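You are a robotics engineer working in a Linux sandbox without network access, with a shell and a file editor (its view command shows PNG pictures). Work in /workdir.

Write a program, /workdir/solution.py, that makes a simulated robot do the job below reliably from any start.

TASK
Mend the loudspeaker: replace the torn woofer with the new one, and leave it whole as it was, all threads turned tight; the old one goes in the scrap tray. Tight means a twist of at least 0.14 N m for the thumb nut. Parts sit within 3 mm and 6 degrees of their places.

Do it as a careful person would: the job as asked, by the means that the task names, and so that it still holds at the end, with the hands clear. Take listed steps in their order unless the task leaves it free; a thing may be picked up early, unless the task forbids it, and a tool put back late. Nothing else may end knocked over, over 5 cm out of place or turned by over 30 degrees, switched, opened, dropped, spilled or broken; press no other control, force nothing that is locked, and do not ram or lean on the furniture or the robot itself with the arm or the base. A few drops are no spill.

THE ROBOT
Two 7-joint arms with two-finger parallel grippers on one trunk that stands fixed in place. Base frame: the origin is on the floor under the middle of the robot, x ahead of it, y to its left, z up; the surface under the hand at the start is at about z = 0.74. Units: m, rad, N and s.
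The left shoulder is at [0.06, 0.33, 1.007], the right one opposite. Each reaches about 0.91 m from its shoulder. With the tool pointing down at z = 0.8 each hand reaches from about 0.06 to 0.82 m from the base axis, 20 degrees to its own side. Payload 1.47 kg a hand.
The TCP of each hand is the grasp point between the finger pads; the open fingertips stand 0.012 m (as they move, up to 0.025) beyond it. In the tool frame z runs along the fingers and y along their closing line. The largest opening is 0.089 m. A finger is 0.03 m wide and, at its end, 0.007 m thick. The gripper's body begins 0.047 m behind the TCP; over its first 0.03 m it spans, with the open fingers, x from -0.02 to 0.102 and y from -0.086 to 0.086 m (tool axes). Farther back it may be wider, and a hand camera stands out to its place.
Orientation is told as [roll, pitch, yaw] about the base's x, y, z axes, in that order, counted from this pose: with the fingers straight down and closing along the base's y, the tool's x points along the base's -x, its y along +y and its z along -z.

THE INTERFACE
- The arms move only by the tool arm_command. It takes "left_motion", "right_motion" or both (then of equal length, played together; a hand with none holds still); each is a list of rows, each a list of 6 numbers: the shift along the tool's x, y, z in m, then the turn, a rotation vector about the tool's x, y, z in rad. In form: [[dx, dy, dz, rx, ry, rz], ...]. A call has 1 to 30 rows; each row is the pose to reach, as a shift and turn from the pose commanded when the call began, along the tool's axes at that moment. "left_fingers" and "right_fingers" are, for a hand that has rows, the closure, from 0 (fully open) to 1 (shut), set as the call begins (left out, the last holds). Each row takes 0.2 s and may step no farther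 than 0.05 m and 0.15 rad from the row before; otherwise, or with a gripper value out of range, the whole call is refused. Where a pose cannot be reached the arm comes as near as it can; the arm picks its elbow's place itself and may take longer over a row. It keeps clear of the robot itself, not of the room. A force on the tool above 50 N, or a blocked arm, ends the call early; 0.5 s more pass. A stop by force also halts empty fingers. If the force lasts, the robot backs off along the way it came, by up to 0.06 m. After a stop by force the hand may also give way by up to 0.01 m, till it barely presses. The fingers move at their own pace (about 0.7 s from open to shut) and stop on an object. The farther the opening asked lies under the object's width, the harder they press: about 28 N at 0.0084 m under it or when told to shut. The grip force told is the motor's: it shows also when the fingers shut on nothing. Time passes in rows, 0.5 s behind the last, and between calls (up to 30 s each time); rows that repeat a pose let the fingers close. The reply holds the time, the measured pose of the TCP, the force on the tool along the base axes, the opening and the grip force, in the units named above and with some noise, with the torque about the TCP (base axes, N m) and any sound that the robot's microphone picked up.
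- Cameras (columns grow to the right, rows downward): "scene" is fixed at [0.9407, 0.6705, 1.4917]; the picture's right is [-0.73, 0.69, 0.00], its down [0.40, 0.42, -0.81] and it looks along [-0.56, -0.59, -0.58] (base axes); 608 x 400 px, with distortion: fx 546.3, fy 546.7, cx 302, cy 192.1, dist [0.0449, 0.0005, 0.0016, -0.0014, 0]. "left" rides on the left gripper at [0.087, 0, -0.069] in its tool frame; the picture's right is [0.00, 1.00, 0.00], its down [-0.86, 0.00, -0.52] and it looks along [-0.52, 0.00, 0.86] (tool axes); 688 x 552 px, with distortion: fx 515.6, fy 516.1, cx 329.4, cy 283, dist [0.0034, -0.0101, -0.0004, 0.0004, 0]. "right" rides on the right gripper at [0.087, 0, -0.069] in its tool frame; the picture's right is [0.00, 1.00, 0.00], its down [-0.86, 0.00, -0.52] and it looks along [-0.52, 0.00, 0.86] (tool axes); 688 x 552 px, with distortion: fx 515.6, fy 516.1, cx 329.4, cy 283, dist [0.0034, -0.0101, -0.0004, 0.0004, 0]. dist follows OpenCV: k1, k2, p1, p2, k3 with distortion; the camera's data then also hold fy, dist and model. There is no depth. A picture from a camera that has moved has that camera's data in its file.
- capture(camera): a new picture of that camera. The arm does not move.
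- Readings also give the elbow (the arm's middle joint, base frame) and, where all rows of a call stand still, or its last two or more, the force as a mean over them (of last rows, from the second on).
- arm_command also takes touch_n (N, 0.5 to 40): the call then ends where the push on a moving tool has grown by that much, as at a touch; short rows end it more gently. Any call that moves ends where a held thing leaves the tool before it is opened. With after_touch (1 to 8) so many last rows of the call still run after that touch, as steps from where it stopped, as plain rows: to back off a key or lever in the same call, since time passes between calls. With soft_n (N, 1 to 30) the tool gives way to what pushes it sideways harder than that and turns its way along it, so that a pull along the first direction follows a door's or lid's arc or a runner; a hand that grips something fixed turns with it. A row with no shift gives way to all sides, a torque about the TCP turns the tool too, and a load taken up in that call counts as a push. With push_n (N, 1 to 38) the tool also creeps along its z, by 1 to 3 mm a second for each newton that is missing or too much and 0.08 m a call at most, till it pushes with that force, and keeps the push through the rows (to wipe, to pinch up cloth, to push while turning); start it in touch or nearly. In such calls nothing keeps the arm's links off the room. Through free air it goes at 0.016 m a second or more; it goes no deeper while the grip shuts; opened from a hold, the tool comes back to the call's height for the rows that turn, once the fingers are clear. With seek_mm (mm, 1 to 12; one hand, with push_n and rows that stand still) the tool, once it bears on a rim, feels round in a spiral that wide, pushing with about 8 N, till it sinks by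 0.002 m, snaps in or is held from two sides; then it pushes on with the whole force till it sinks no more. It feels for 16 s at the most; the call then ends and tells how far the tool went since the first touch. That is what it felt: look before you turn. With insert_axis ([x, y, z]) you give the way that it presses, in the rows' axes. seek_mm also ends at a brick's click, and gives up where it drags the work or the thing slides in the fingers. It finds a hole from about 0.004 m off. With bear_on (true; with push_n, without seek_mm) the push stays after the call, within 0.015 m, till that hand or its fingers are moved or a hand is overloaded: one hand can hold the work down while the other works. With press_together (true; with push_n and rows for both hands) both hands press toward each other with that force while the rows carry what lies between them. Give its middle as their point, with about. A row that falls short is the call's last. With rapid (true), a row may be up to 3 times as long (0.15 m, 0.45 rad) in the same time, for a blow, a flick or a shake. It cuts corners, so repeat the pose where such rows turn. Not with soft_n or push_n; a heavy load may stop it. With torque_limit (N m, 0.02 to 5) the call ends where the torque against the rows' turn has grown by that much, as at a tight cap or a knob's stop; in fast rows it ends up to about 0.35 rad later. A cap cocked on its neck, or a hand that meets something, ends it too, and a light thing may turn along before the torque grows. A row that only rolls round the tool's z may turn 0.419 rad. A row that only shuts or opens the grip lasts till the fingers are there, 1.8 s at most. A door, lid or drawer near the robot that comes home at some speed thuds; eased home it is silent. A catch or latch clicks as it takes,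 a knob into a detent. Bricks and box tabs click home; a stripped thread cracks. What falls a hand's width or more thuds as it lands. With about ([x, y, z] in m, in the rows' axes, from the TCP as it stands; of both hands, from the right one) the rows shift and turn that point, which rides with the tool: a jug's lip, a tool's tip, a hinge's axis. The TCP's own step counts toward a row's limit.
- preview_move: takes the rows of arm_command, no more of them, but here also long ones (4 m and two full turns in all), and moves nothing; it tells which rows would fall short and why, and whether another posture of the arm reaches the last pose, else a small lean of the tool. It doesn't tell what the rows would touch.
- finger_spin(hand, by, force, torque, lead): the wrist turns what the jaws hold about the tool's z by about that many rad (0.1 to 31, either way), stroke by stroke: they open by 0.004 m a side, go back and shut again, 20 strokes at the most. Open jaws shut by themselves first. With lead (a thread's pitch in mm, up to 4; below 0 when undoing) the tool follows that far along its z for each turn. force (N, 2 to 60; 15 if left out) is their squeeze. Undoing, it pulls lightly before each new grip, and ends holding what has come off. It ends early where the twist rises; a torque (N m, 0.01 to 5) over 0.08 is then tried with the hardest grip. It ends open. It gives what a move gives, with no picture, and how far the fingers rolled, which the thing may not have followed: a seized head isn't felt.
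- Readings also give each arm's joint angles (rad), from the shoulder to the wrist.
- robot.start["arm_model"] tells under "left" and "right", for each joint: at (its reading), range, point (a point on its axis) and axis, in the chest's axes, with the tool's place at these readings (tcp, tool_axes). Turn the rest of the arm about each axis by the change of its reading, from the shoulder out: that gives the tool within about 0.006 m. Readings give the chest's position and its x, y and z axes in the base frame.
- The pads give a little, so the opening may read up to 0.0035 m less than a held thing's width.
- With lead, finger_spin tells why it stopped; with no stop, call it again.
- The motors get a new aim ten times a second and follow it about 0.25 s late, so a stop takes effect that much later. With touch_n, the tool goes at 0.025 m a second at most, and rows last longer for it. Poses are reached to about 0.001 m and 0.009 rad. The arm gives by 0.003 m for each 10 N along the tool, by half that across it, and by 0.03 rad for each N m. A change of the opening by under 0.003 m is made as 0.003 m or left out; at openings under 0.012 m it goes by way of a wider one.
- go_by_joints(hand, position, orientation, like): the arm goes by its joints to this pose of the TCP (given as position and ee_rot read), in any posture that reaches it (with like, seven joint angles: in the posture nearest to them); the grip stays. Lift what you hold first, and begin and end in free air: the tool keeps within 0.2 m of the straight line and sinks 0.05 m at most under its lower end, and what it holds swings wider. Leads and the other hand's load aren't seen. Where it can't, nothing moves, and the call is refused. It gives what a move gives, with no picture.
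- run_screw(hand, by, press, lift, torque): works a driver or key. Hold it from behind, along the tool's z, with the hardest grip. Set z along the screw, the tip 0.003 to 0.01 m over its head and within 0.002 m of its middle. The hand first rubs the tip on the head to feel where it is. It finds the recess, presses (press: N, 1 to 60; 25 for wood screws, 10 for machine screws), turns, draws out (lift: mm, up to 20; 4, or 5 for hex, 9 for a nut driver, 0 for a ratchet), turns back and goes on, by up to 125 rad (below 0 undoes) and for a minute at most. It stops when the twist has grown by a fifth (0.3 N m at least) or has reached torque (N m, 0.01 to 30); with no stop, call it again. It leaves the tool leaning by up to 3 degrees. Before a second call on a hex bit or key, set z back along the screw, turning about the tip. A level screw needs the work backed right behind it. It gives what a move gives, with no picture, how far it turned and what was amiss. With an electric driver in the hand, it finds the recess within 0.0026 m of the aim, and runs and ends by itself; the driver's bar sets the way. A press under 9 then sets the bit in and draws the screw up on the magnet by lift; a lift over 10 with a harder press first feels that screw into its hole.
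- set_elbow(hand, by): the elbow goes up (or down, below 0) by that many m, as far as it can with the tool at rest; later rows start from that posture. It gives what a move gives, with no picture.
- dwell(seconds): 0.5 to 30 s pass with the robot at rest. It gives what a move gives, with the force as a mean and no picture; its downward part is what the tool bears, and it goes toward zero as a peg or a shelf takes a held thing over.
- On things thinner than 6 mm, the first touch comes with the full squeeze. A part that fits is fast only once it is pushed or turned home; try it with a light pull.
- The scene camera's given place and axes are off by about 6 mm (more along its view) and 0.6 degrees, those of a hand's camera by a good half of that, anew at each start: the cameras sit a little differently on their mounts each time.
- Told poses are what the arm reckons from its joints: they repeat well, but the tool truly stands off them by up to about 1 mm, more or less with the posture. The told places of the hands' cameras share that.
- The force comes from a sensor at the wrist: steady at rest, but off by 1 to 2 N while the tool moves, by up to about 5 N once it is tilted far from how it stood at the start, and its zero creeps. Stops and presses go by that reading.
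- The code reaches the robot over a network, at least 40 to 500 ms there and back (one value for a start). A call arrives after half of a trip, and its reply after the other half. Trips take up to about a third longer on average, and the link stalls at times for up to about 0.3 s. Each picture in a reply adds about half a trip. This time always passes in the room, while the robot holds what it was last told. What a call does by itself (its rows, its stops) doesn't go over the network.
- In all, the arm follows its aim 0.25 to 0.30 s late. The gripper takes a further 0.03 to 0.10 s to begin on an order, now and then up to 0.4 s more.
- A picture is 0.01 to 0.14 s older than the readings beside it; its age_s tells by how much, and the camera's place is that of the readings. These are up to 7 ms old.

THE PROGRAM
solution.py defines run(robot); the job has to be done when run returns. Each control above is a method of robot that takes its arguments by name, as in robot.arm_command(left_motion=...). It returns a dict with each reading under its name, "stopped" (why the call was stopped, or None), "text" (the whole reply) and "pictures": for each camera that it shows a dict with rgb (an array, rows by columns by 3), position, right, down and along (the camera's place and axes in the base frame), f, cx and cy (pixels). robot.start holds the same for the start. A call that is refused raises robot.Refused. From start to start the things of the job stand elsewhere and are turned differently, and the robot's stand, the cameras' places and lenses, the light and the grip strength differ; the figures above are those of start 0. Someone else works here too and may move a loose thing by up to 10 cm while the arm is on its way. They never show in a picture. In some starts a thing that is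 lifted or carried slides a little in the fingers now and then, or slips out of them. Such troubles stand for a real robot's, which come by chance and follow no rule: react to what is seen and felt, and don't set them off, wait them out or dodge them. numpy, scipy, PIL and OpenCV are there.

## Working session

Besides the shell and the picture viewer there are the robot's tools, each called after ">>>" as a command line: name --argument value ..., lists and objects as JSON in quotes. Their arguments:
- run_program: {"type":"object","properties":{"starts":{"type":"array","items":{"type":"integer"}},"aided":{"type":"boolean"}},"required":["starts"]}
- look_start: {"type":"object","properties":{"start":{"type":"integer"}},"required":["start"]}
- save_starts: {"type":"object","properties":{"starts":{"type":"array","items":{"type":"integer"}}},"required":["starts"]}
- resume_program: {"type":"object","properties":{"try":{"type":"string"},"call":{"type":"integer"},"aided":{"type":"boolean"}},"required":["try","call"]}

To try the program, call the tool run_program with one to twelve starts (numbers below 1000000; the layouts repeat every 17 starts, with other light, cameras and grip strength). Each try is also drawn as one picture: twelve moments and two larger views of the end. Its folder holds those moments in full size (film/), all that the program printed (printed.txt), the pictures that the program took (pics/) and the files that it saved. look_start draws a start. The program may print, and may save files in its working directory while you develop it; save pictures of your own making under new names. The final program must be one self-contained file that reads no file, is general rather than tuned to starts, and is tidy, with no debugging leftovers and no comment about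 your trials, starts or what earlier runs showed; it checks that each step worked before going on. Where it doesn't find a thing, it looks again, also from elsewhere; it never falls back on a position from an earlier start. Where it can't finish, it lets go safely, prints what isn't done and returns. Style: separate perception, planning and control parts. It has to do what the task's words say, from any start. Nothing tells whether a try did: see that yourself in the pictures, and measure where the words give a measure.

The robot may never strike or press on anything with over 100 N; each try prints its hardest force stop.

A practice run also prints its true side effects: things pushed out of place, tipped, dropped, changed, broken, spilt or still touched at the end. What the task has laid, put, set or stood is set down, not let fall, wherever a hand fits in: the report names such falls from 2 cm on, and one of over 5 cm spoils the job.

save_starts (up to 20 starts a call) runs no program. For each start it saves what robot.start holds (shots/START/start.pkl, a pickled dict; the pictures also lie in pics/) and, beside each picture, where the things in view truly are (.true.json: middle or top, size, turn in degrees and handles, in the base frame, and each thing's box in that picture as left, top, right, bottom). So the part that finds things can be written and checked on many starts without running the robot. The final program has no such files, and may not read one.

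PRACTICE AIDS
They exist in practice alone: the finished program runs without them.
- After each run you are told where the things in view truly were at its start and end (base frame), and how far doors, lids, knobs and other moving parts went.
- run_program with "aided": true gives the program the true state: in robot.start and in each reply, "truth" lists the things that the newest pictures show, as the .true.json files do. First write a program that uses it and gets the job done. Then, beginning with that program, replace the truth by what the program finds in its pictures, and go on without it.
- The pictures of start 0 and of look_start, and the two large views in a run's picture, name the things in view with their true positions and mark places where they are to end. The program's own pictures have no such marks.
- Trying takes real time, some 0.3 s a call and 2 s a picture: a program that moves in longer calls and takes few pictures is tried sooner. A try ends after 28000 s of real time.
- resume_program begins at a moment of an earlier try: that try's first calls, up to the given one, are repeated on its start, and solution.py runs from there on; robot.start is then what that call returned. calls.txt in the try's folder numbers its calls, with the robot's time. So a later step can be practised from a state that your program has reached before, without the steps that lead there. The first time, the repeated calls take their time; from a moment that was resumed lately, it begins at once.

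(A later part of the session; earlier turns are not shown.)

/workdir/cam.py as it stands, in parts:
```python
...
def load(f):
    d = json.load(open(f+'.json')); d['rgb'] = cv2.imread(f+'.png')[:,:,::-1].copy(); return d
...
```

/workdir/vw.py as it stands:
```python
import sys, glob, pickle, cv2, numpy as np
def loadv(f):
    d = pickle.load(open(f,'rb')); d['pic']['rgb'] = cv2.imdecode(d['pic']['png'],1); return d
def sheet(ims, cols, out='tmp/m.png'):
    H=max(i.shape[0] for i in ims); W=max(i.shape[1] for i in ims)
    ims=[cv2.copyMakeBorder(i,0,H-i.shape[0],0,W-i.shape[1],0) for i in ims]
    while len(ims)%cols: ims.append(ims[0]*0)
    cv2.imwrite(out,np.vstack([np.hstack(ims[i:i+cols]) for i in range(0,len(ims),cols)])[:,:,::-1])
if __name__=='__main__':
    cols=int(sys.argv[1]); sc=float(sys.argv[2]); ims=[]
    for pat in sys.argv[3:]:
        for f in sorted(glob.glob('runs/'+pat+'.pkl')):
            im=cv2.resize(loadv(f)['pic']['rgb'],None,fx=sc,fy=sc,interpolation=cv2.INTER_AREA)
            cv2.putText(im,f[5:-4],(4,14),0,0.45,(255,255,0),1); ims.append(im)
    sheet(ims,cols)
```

View /workdir/tmp/m1.png

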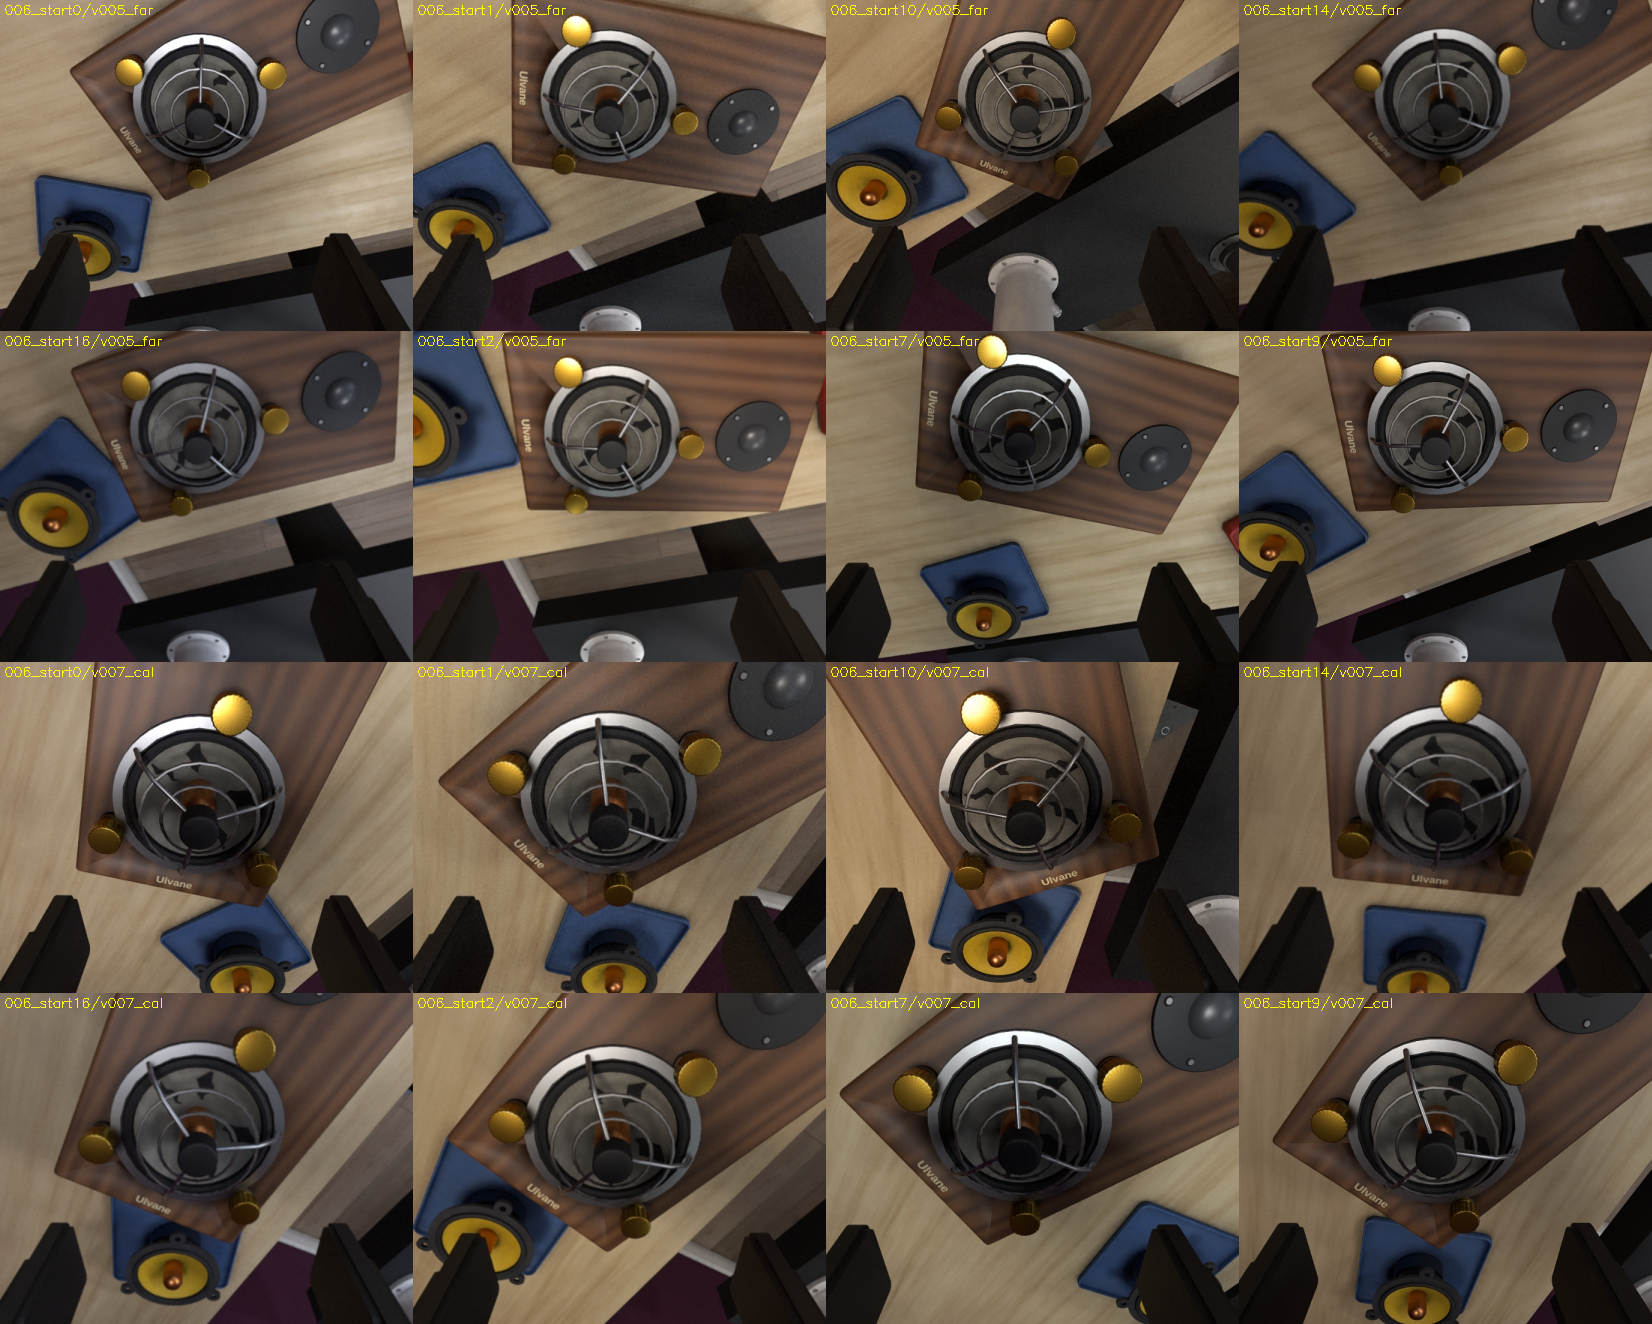

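View /workdir/tmp/m2.png

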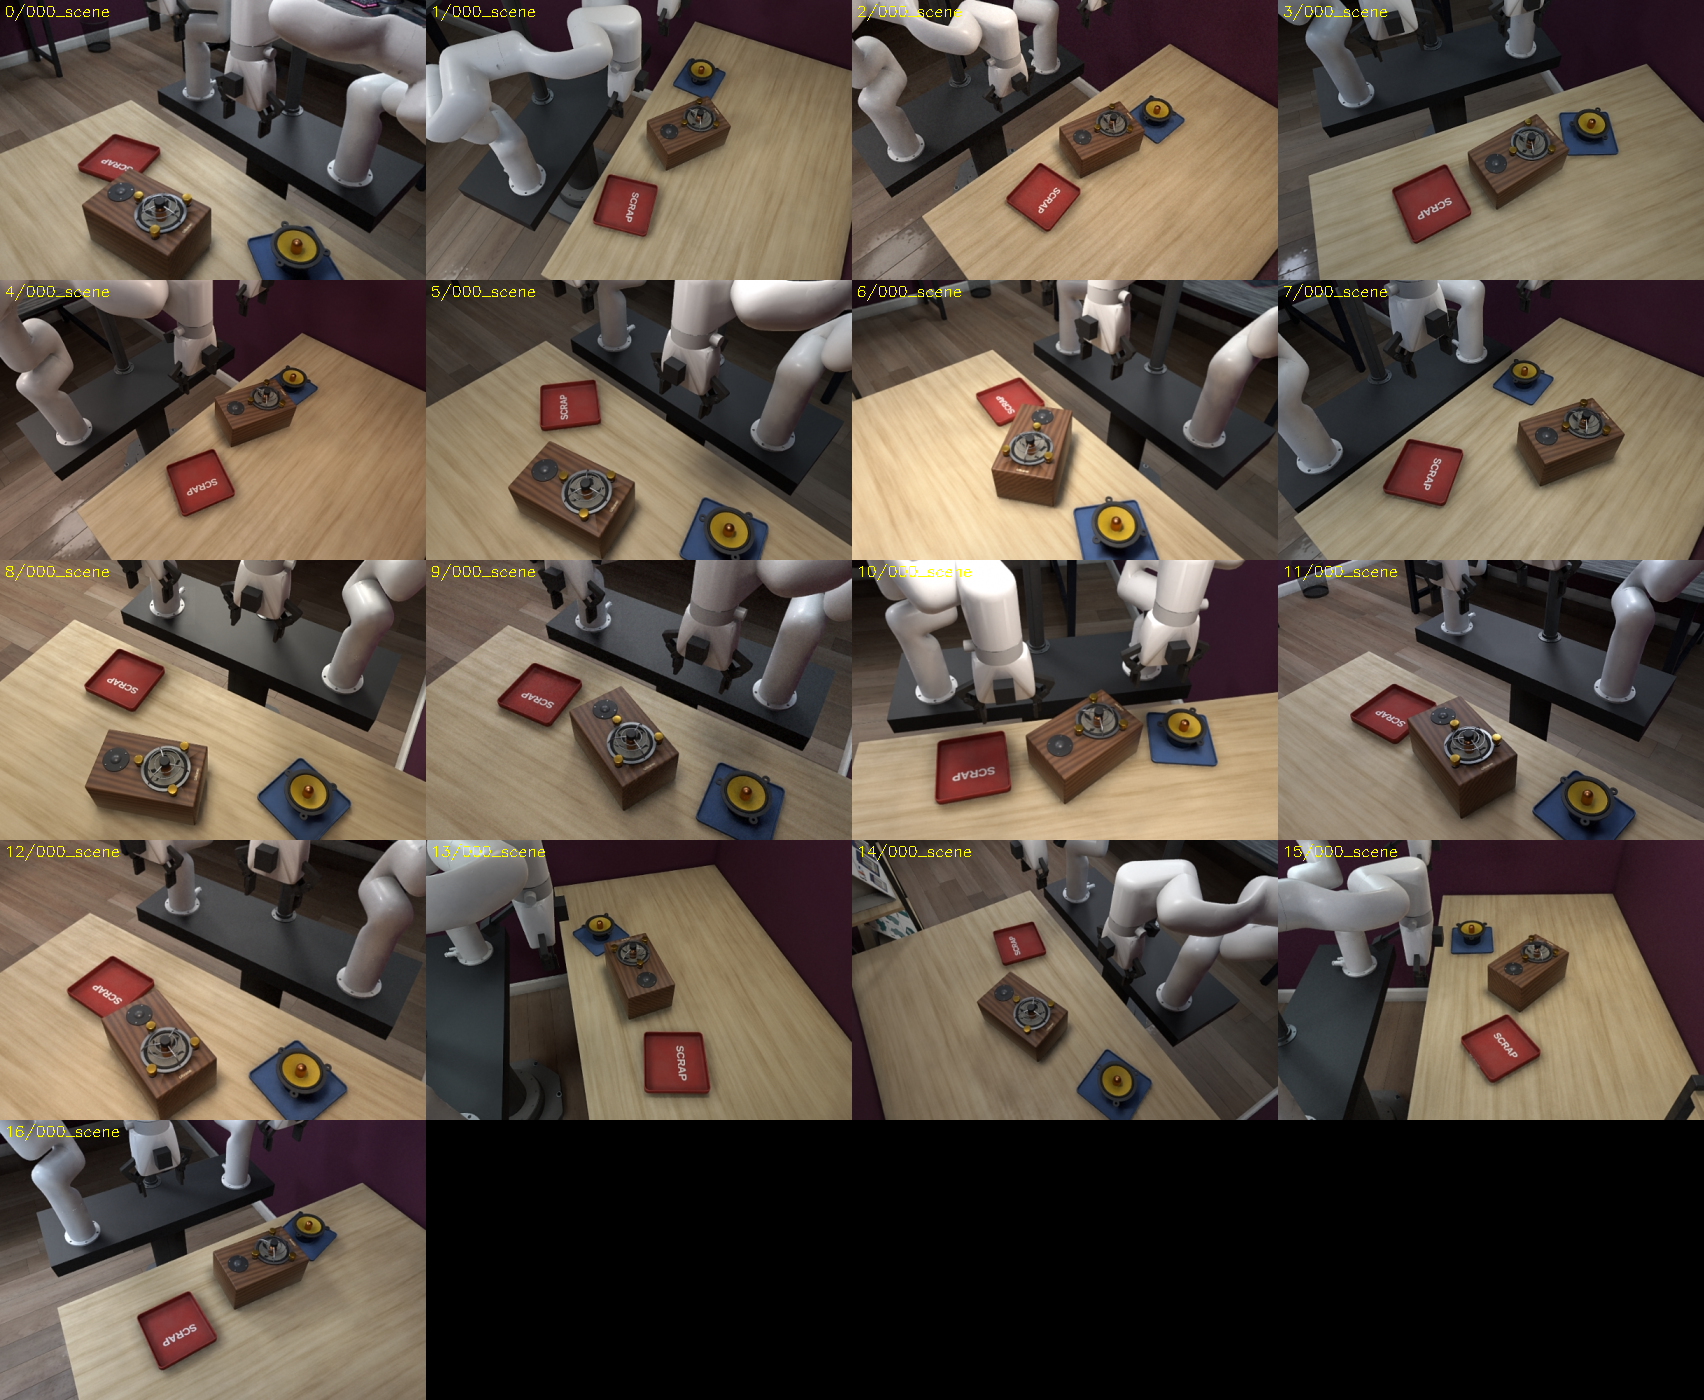

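```bash
cd /workdir && python3 vw.py 4 0.62 '006_start2/v01[0-5]*' '006_start2/v028*' '006_start2/v03[1-8]*' '006_start2/v041*' && cp tmp/m.png tmp/m1.png; python3 vw.py 4 0.62 '006_start2/v04[2489]*' '006_start2/v05[234789]*' '006_start2/v06[0-6]*' && cp tmp/m.png tmp/m2.png
```

```text
(no output)
```

View /workdir/tmp/m1.png

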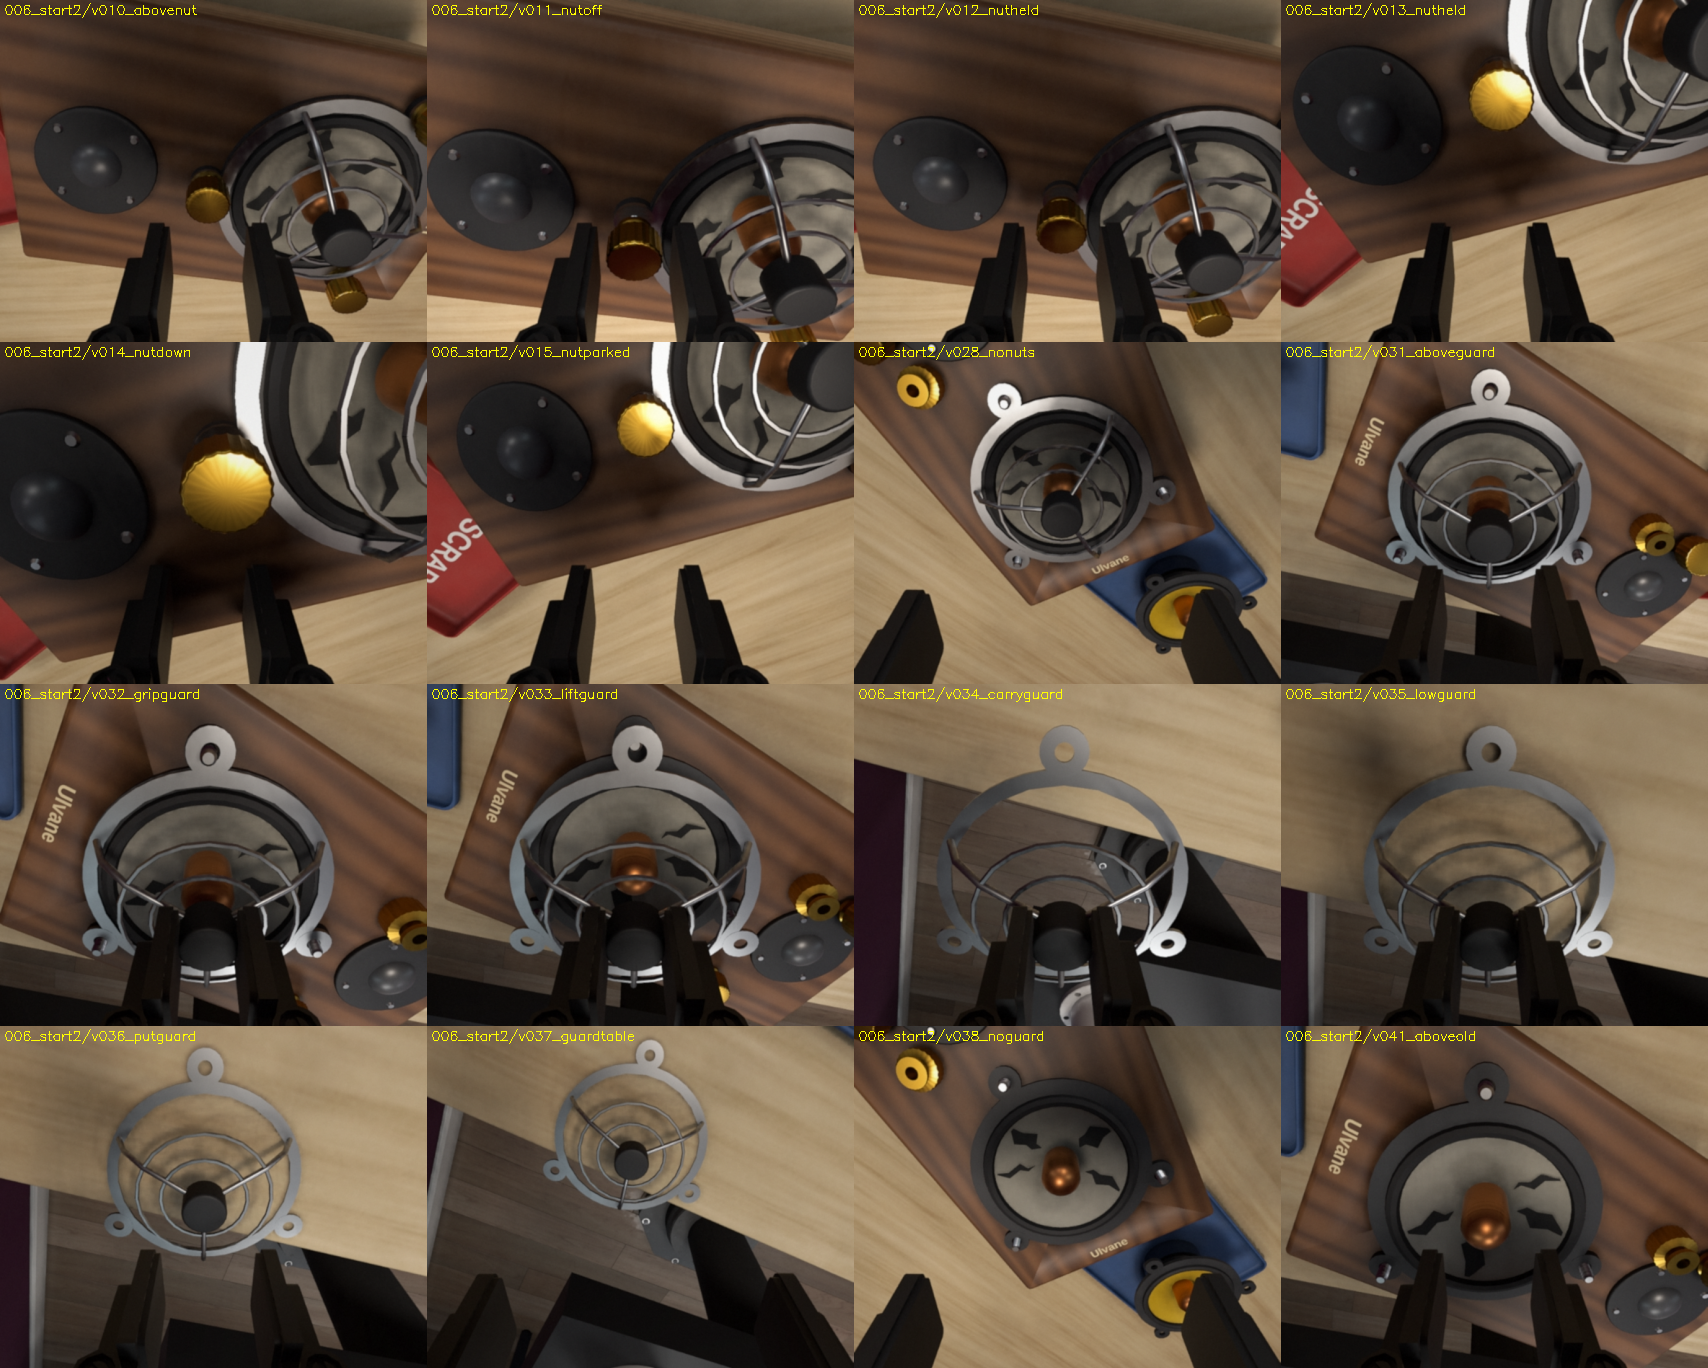

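View /workdir/tmp/m2.png

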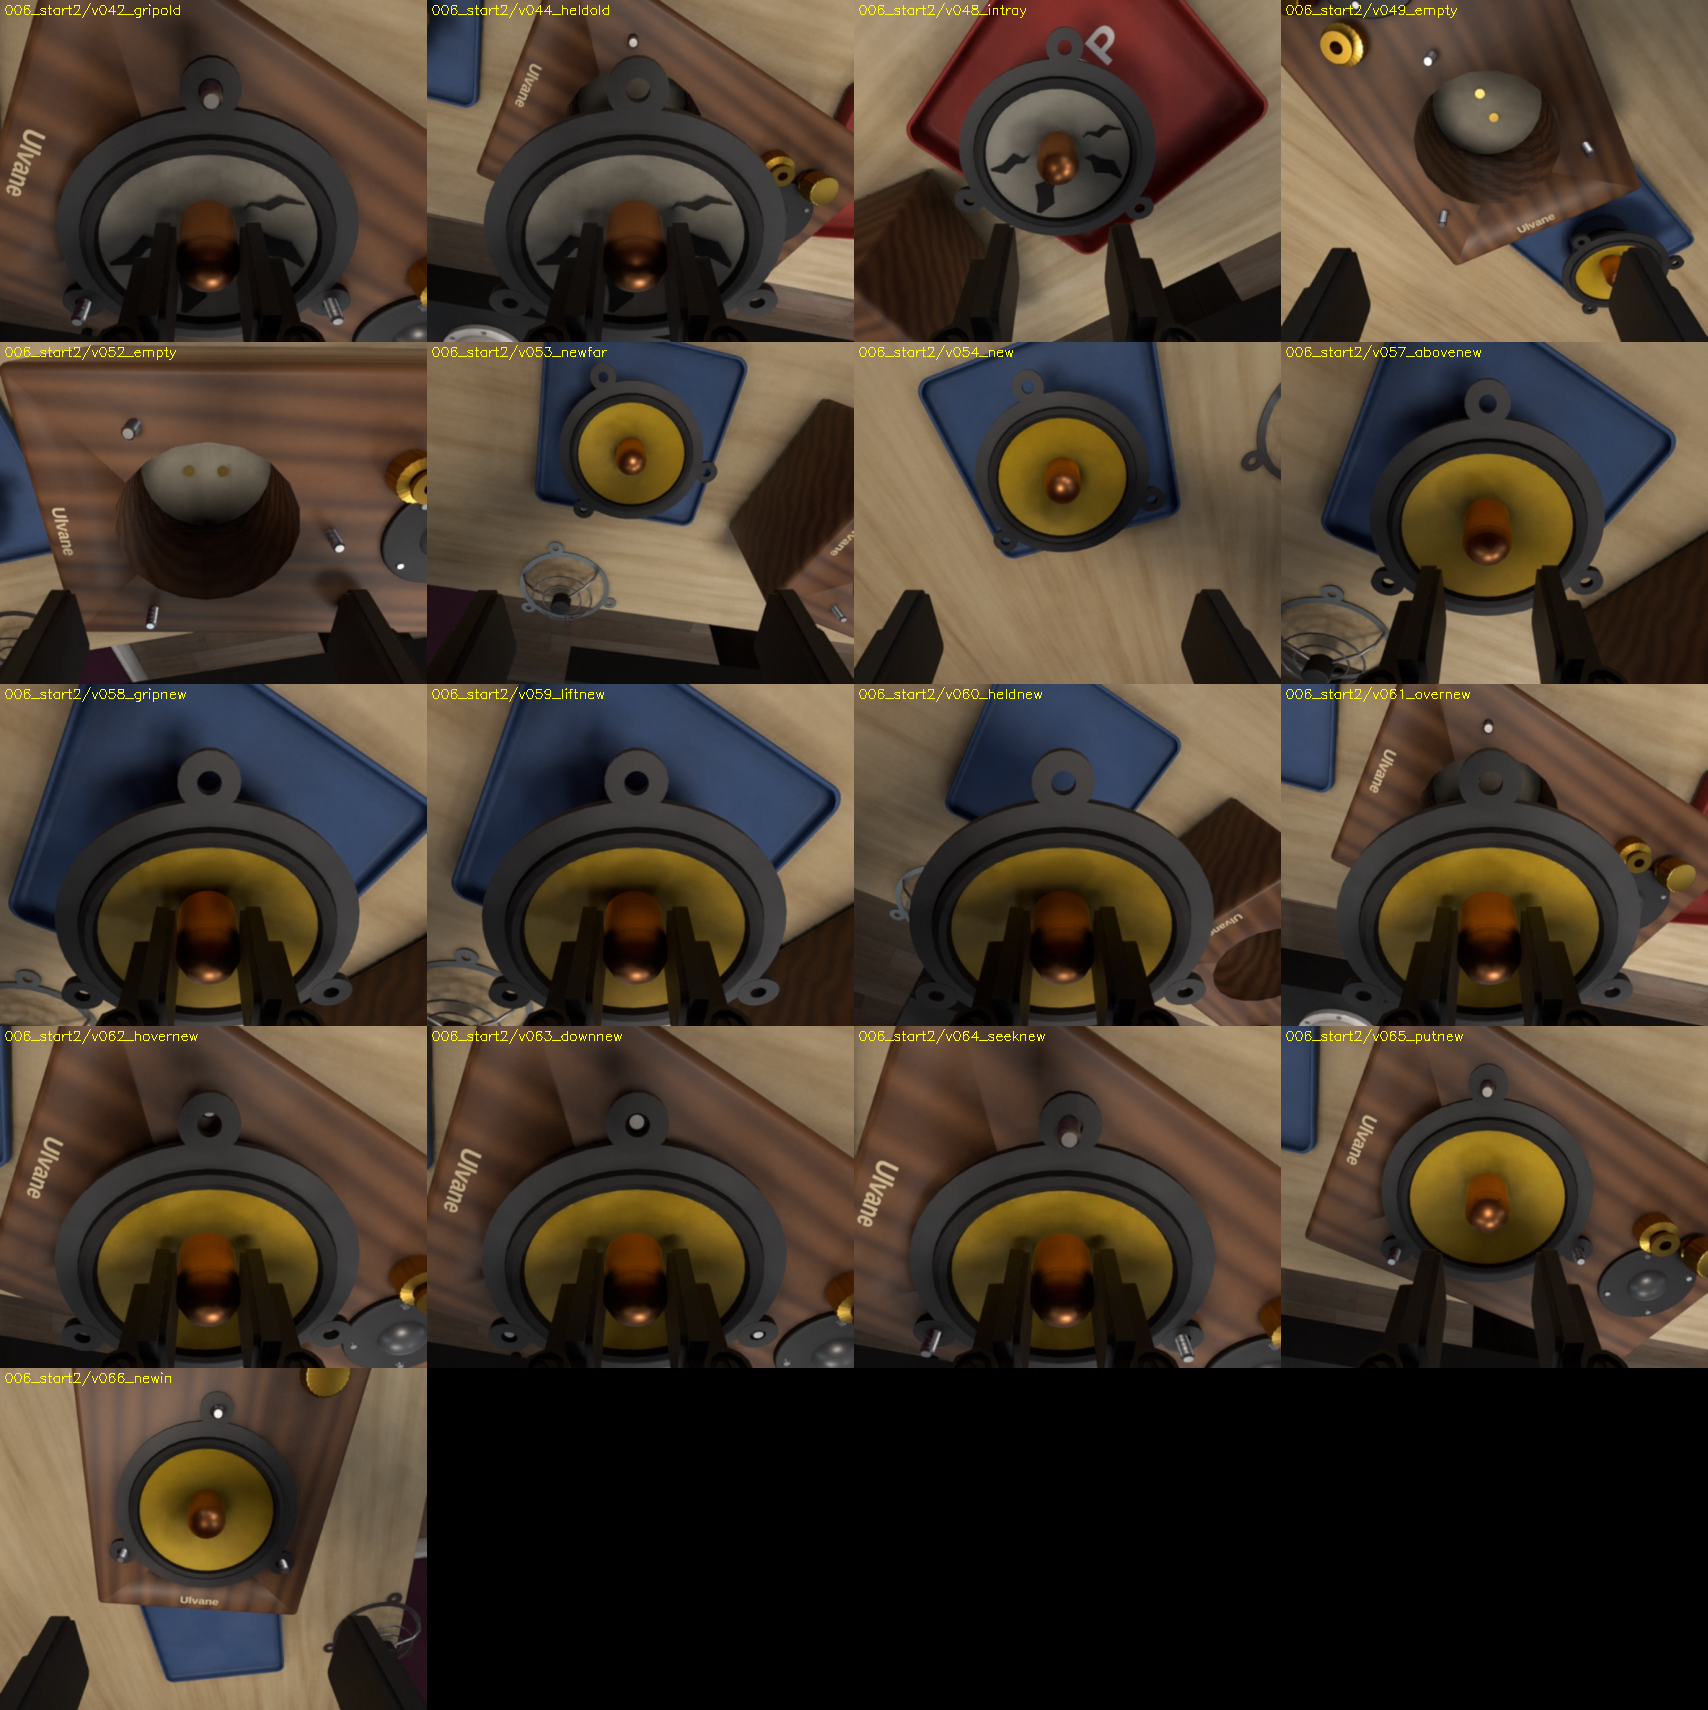

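```bash
cd /workdir && python3 - <<'E'
from vw import *
import pickle, json, glob
d=loadv('runs/006_start2/v007_cal.pkl')
print({k:v for k,v in d['pic'].items() if k not in('rgb','png')}); print(d['p'],d['R'],d['w']); print(d['truth'])
s=pickle.load(open('shots/0/start.pkl','rb'))
print(s.keys()); print([ (j['range']) for j in s['arm_model']['left']['joints']] if 'joints' in s['arm_model']['left'] else s['arm_model']['left'])
for i in range(17):
    T={}
    for f in glob.glob(f'shots/{i}/pics/*.true.json'):
        j=json.load(open(f)); j=j if isinstance(j,list) else j.get('things',j)
        for t in j:
            if 'centre' in t: T[t['name']]=t
    c=T['speaker cabinet']; w=T['new woofer']; s=T['scrap tray']
    print(i,c['centre'][:2],c['yaw'],'| new',w['centre'][:2],w['yaw'],'d',c['yaw']-w['yaw'],'| scrap',s['centre'][:2],s['yaw'],round(np.hypot(s['centre'][0]-.06,s['centre'][1]-.33),3))
ims=[loadv('runs/006_start2/'+n+'.pkl')['pic']['rgb'] for n in ['v052_empty','v041_aboveold','v031_aboveguard','v057_abovenew']]
ims=[cv2.resize((255*(i/255.)**0.7).astype(np.uint8),None,fx=1.3,fy=1.3,interpolation=cv2.INTER_CUBIC) for i in ims]
sheet(ims,2)
E
```

```text
{'position': array([0.5819, 0.1495, 1.0483]), 'right': array([-0.8501, -0.5266, -0.002 ]), 'down': array([-0.4515,  0.7269,  0.5174]), 'along': array([-0.2709,  0.4408, -0.8558]), 'f': 515.6, 'cx': 329.4, 'cy': 283.0, 'fy': 516.1, 'dist': array([ 0.0034, -0.0101, -0.0004,  0.0004,  0.    ]), 'model': 'radial', 'age_s': 0.019}
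[0.5362 0.2235 0.9799] [[ 5.28814922e-01 -8.48735469e-01  1.69747320e-03]
 [-8.48737167e-01 -5.28813864e-01  1.05762914e-03]
 [ 1.08420217e-19 -1.99999867e-03 -9.99998000e-01]] 0.0887
[{'name': 'speaker cabinet', 'centre': [0.527, 0.183, 0.807], 'size': [0.25, 0.155, 0.135], 'yaw': -103.0, 'tilt': 0, 'foot_top_z': [0.74, 0.875]}, {'name': 'new woofer', 'centre': [0.572, 0.431, 0.781], 'size': [0.128, 0.126, 0.075], 'yaw': -90.0, 'tilt': 0, 'foot_top_z': [0.744, 0.819]}, {'name': 'wire guard', 'centre': [0.535, 0.217, 0.884], 'size': [0.128, 0.126, 0.037], 'yaw': -103.0, 'tilt': 0, 'foot_top_z': [0.866, 0.903]}, {'name': 'thumb nut', 'centre': [0.522, 0.163, 0.877], 'size': [0.022, 0.022, 0.018], 'yaw': -103.0, 'tilt': 0, 'foot_top_z': [0.868, 0.886]}, {'name': 'thumb nut', 'centre': [0.596, 0.242, 0.877], 'size': [0.022, 0.022, 0.018], 'yaw': -103.0, 'tilt': 0, 'foot_top_z': [0.868, 0.886]}, {'name': 'thumb nut', 'centre': [0.491, 0.267, 0.877], 'size': [0.022, 0.022, 0.018], 'yaw': -103.0, 'tilt': 0, 'foot_top_z': [0.868, 0.886]}, {'name': 'torn woofer', 'centre': [0.535, 0.217, 0.843], 'size': [0.128, 0.126, 0.075], 'yaw': -103.0, 'tilt': 0, 'foot_top_z': [0.806, 0.881]}, {'name': 'scrap tray', 'top': [0.542, -0.094, 0.744], 'size': [0.17, 0.17], 'yaw': -79.0}, {'name': 'blue spares tray', 'centre': [0.572, 0.439, 0.746], 'size': [0.17, 0.17, 0.012], 'yaw': -90.0, 'tilt': 0, 'foot_top_z': [0.74, 0.752]}, {'name': 'scrap tray', 'centre': [0.542, -0.094, 0.752], 'size': [0.18, 0.18, 0.025], 'yaw': -79.0, 'tilt': 0, 'foot_top_z': [0.74, 0.765]}]
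dict_keys(['stopped', 'text', 'clock', 'left_position', 'left_ee_rot', 'left_contact_force', 'left_moment', 'left_grip_width', 'left_grip_force', 'left_joint angles', 'left_elbow', 'right_position', 'right_ee_rot', 'right_contact_force', 'right_moment', 'right_grip_width', 'right_grip_force', 'right_joint angles', 'right_elbow', 'chest position', 'chest axes', 'pictures', 'arm_model'])
{'at': [1.97903, -1.18944, -0.94579, 2.02476, -0.92031, 1.90154, -2.04064], 'range': [[-3.05433, 3.05433], [-2.02458, 2.05949], [-3.05433, 3.05433], [-0.05236, 3.15905], [-3.05433, 3.05433], [-1.65806, 3.10669], [-3.05433, 3.05433]], 'point': [[0.06, 0.33, 0.0], [0.06, 0.33, 0.0], [0.168, 0.5796, 0.1091], [0.2025, 0.5522, 0.1376], [0.3976, 0.3052, 0.2932], [0.3976, 0.3052, 0.2932], [0.4322, 0.2375, 0.1962]], 'axis': [[0.0, 0.0, -1.0], [0.9178, -0.397, 0.0], [-0.3685, -0.8519, -0.3722], [0.6569, 0.0447, -0.7527], [-0.4295, 0.8426, -0.3249], [0.8909, 0.4541, 0.0], [0.0, 0.0001, 1.0]], 'slides': [False, False, False, False, False, False, False], 'tcp': [0.4322, 0.2375, 0.0464], 'tool_axes': [[-1.0, -0.0015, 0.0], [-0.0015, 1.0, -0.0001], [0.0, -0.0001, -1.0]]}
0 [0.627, 0.128] -78.0 | new [0.425, 0.396] -119.0 d 41.0 | scrap [0.516, -0.178] -69.0 0.683
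1 [0.493, 0.058] -127.0 | new [0.429, 0.358] -93.0 d -34.0 | scrap [0.413, -0.266] -78.0 0.693
2 [0.527, 0.183] -103.0 | new [0.572, 0.431] -90.0 d -13.0 | scrap [0.542, -0.094] -79.0 0.642Traceback (most recent call last):
  File "<stdin>", line 13, in <module>
KeyError: 'scrap tray'
```

View /workdir/tmp/m.png

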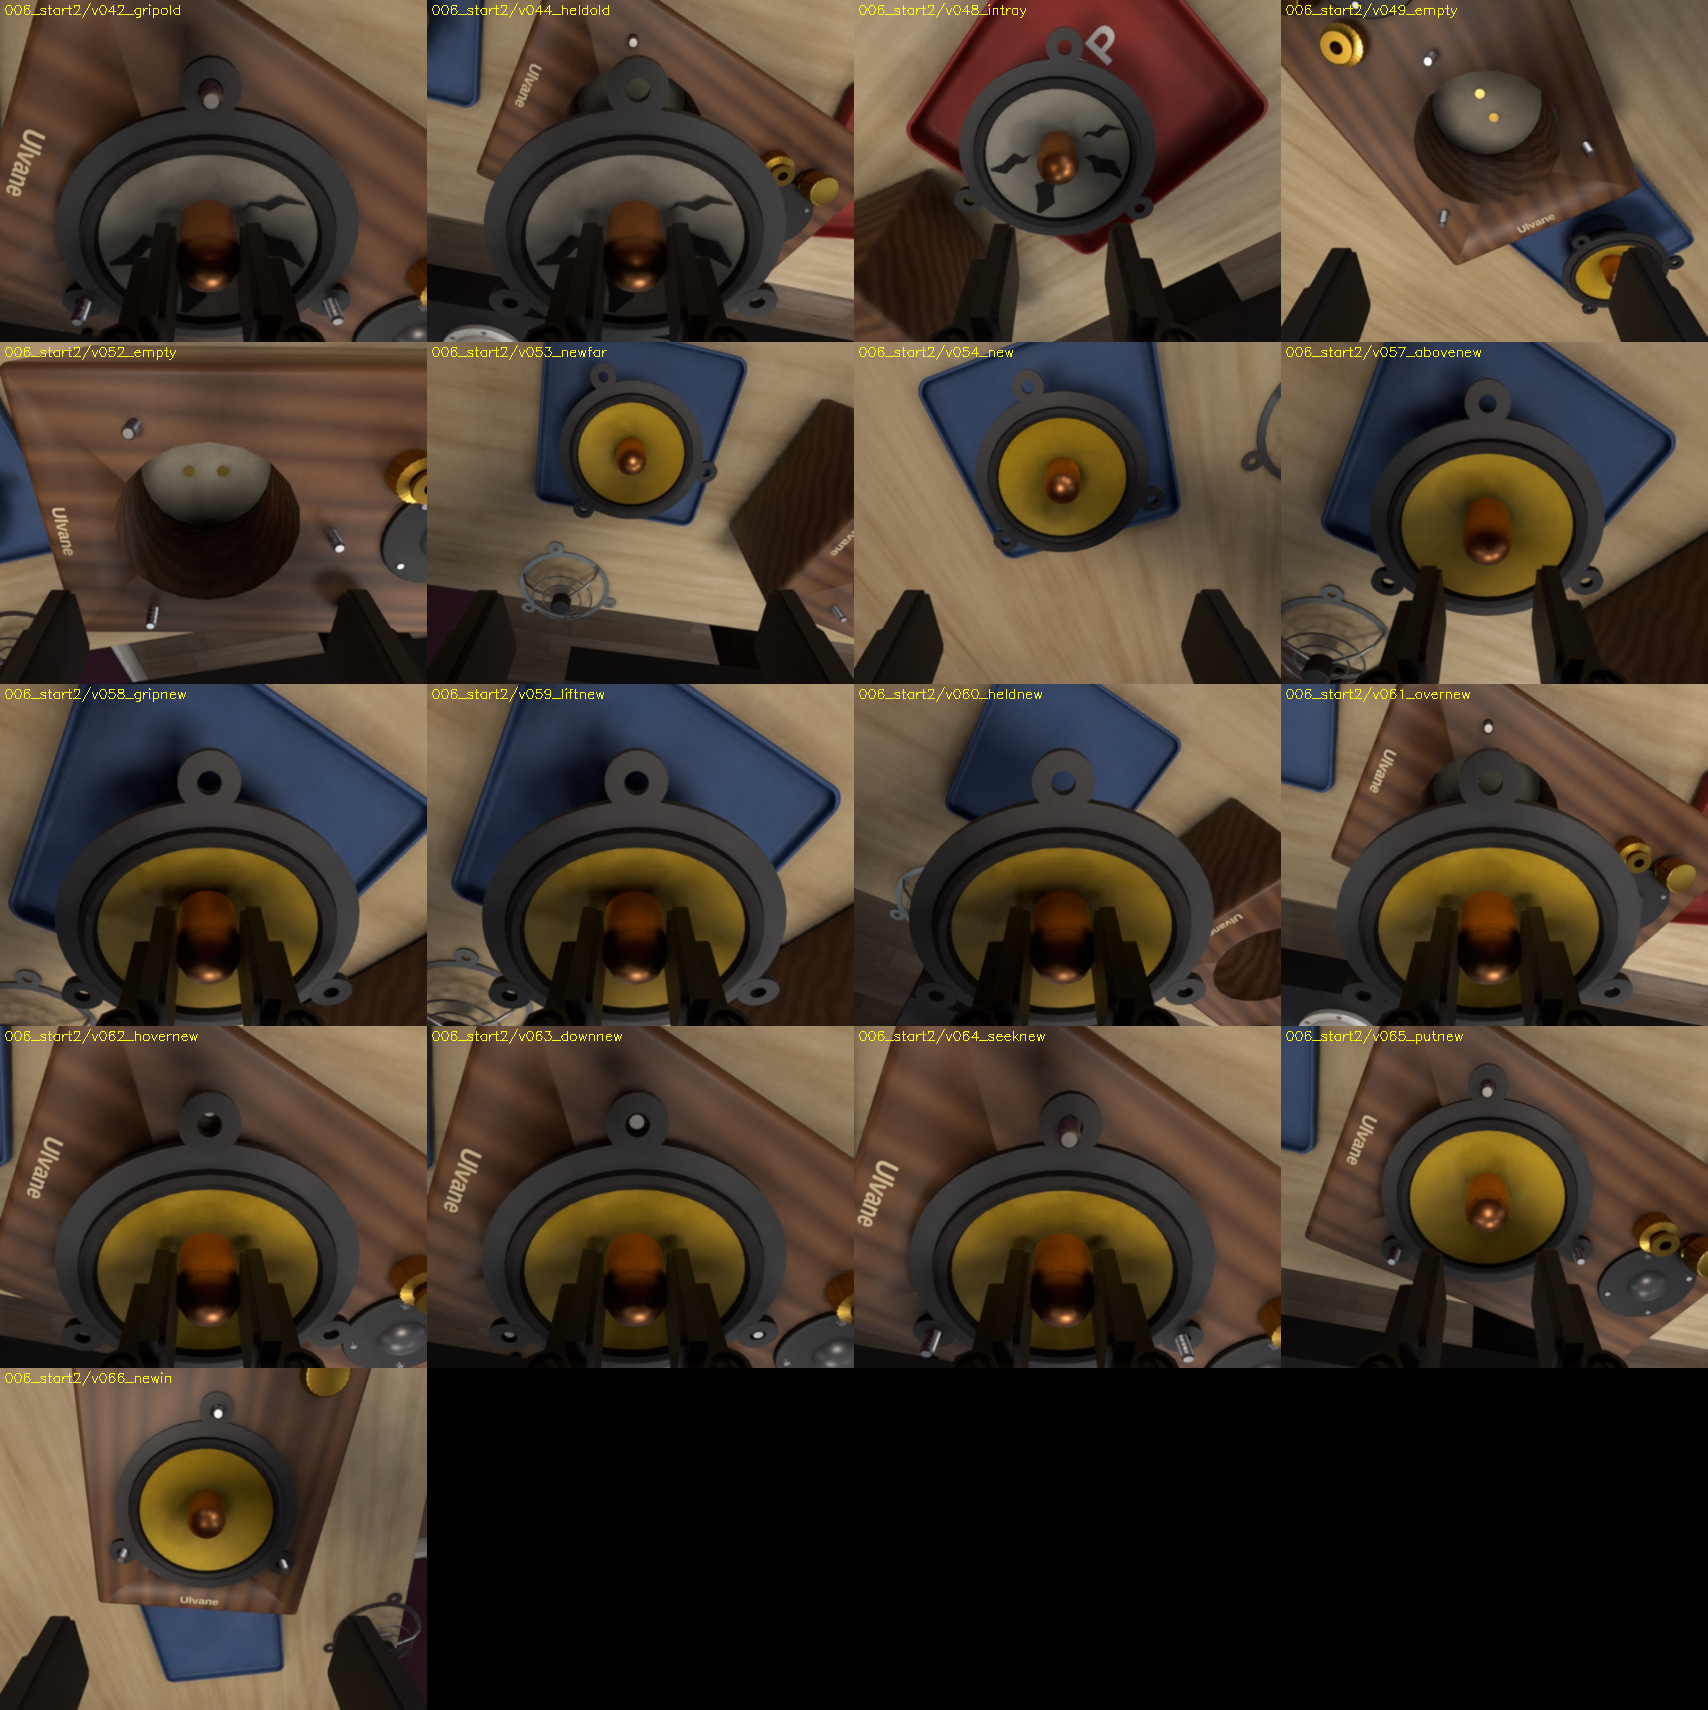

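```bash
cd /workdir && python3 - <<'E'
from vw import *
import pickle, json, glob
for i in range(17):
    T={}
    for f in glob.glob(f'shots/{i}/pics/*.true.json'):
        j=json.load(open(f)); j=j if isinstance(j,list) else j.get('things',j)
        for t in j:
            if 'centre' in t or 'top' in t: t.setdefault('centre',t.get('top')); T[t['name']]=t
    c=T['speaker cabinet']; w=T['new woofer']; s=T['scrap tray']
    print(i,c['centre'][:2],c['yaw'],'| new',w['centre'][:2],w['yaw'],'d',c['yaw']-w['yaw'],'| scrap',s['centre'][:2],s['yaw'],round(np.hypot(s['centre'][0]-.06,s['centre'][1]-.33),3))
ims=[loadv('runs/006_start2/'+n+'.pkl')['pic']['rgb'] for n in ['v052_empty','v041_aboveold','v031_aboveguard','v057_abovenew']]
ims=[cv2.resize((255*(i/255.)**0.7).astype(np.uint8),None,fx=1.15,fy=1.15,interpolation=cv2.INTER_CUBIC) for i in ims]
sheet(ims,2)
E
```

```text
0 [0.627, 0.128] -78.0 | new [0.425, 0.396] -119.0 d 41.0 | scrap [0.516, -0.178] -69.0 0.683
1 [0.493, 0.058] -127.0 | new [0.429, 0.358] -93.0 d -34.0 | scrap [0.413, -0.266] -78.0 0.693
2 [0.527, 0.183] -103.0 | new [0.572, 0.431] -90.0 d -13.0 | scrap [0.542, -0.094] -79.0 0.642
3 [0.561, 0.077] -79.0 | new [0.525, 0.349] -111.0 d 32.0 | scrap [0.566, -0.199] -83.0 0.732
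4 [0.506, 0.171] -113.0 | new [0.507, 0.42] -96.0 d -17.0 | scrap [0.541, -0.144] -113.0 0.675
5 [0.61, 0.088] -76.0 | new [0.428, 0.401] -74.0 d -2.0 | scrap [0.392, -0.197] -128.0 0.623
6 [0.545, 0.107] -140.0 | new [0.523, 0.391] -119.0 d -21.0 | scrap [0.458, -0.178] -94.0 0.645
7 [0.605, 0.163] -116.0 | new [0.325, 0.321] -83.0 d -33.0 | scrap [0.341, -0.163] -63.0 0.567
8 [0.65, 0.033] -71.0 | new [0.489, 0.369] -109.0 d 38.0 | scrap [0.412, -0.243] -87.0 0.672
9 [0.479, 0.065] -115.0 | new [0.441, 0.366] -85.0 d -30.0 | scrap [0.425, -0.256] -85.0 0.69
10 [0.376, 0.075] -60.0 | new [0.355, 0.341] -102.0 d 42.0 | scrap [0.364, -0.213] -87.0 0.622
11 [0.593, 0.15] -108.0 | new [0.522, 0.446] -99.0 d -9.0 | scrap [0.558, -0.136] -86.0 0.682
12 [0.605, 0.027] -108.0 | new [0.455, 0.317] -109.0 d 1.0 | scrap [0.5, -0.247] -92.0 0.726
13 [0.613, 0.03] -84.0 | new [0.538, 0.304] -64.0 d -20.0 | scrap [0.646, -0.276] -105.0 0.843
14 [0.573, 0.146] -69.0 | new [0.441, 0.467] -70.0 d 1.0 | scrap [0.43, -0.188] -101.0 0.637
15 [0.684, 0.224] -136.0 | new [0.48, 0.474] -88.0 d -48.0 | scrap [0.579, -0.061] -58.0 0.65
16 [0.529, 0.131] -92.0 | new [0.463, 0.379] -71.0 d -21.0 | scrap [0.575, -0.179] -88.0 0.724
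```

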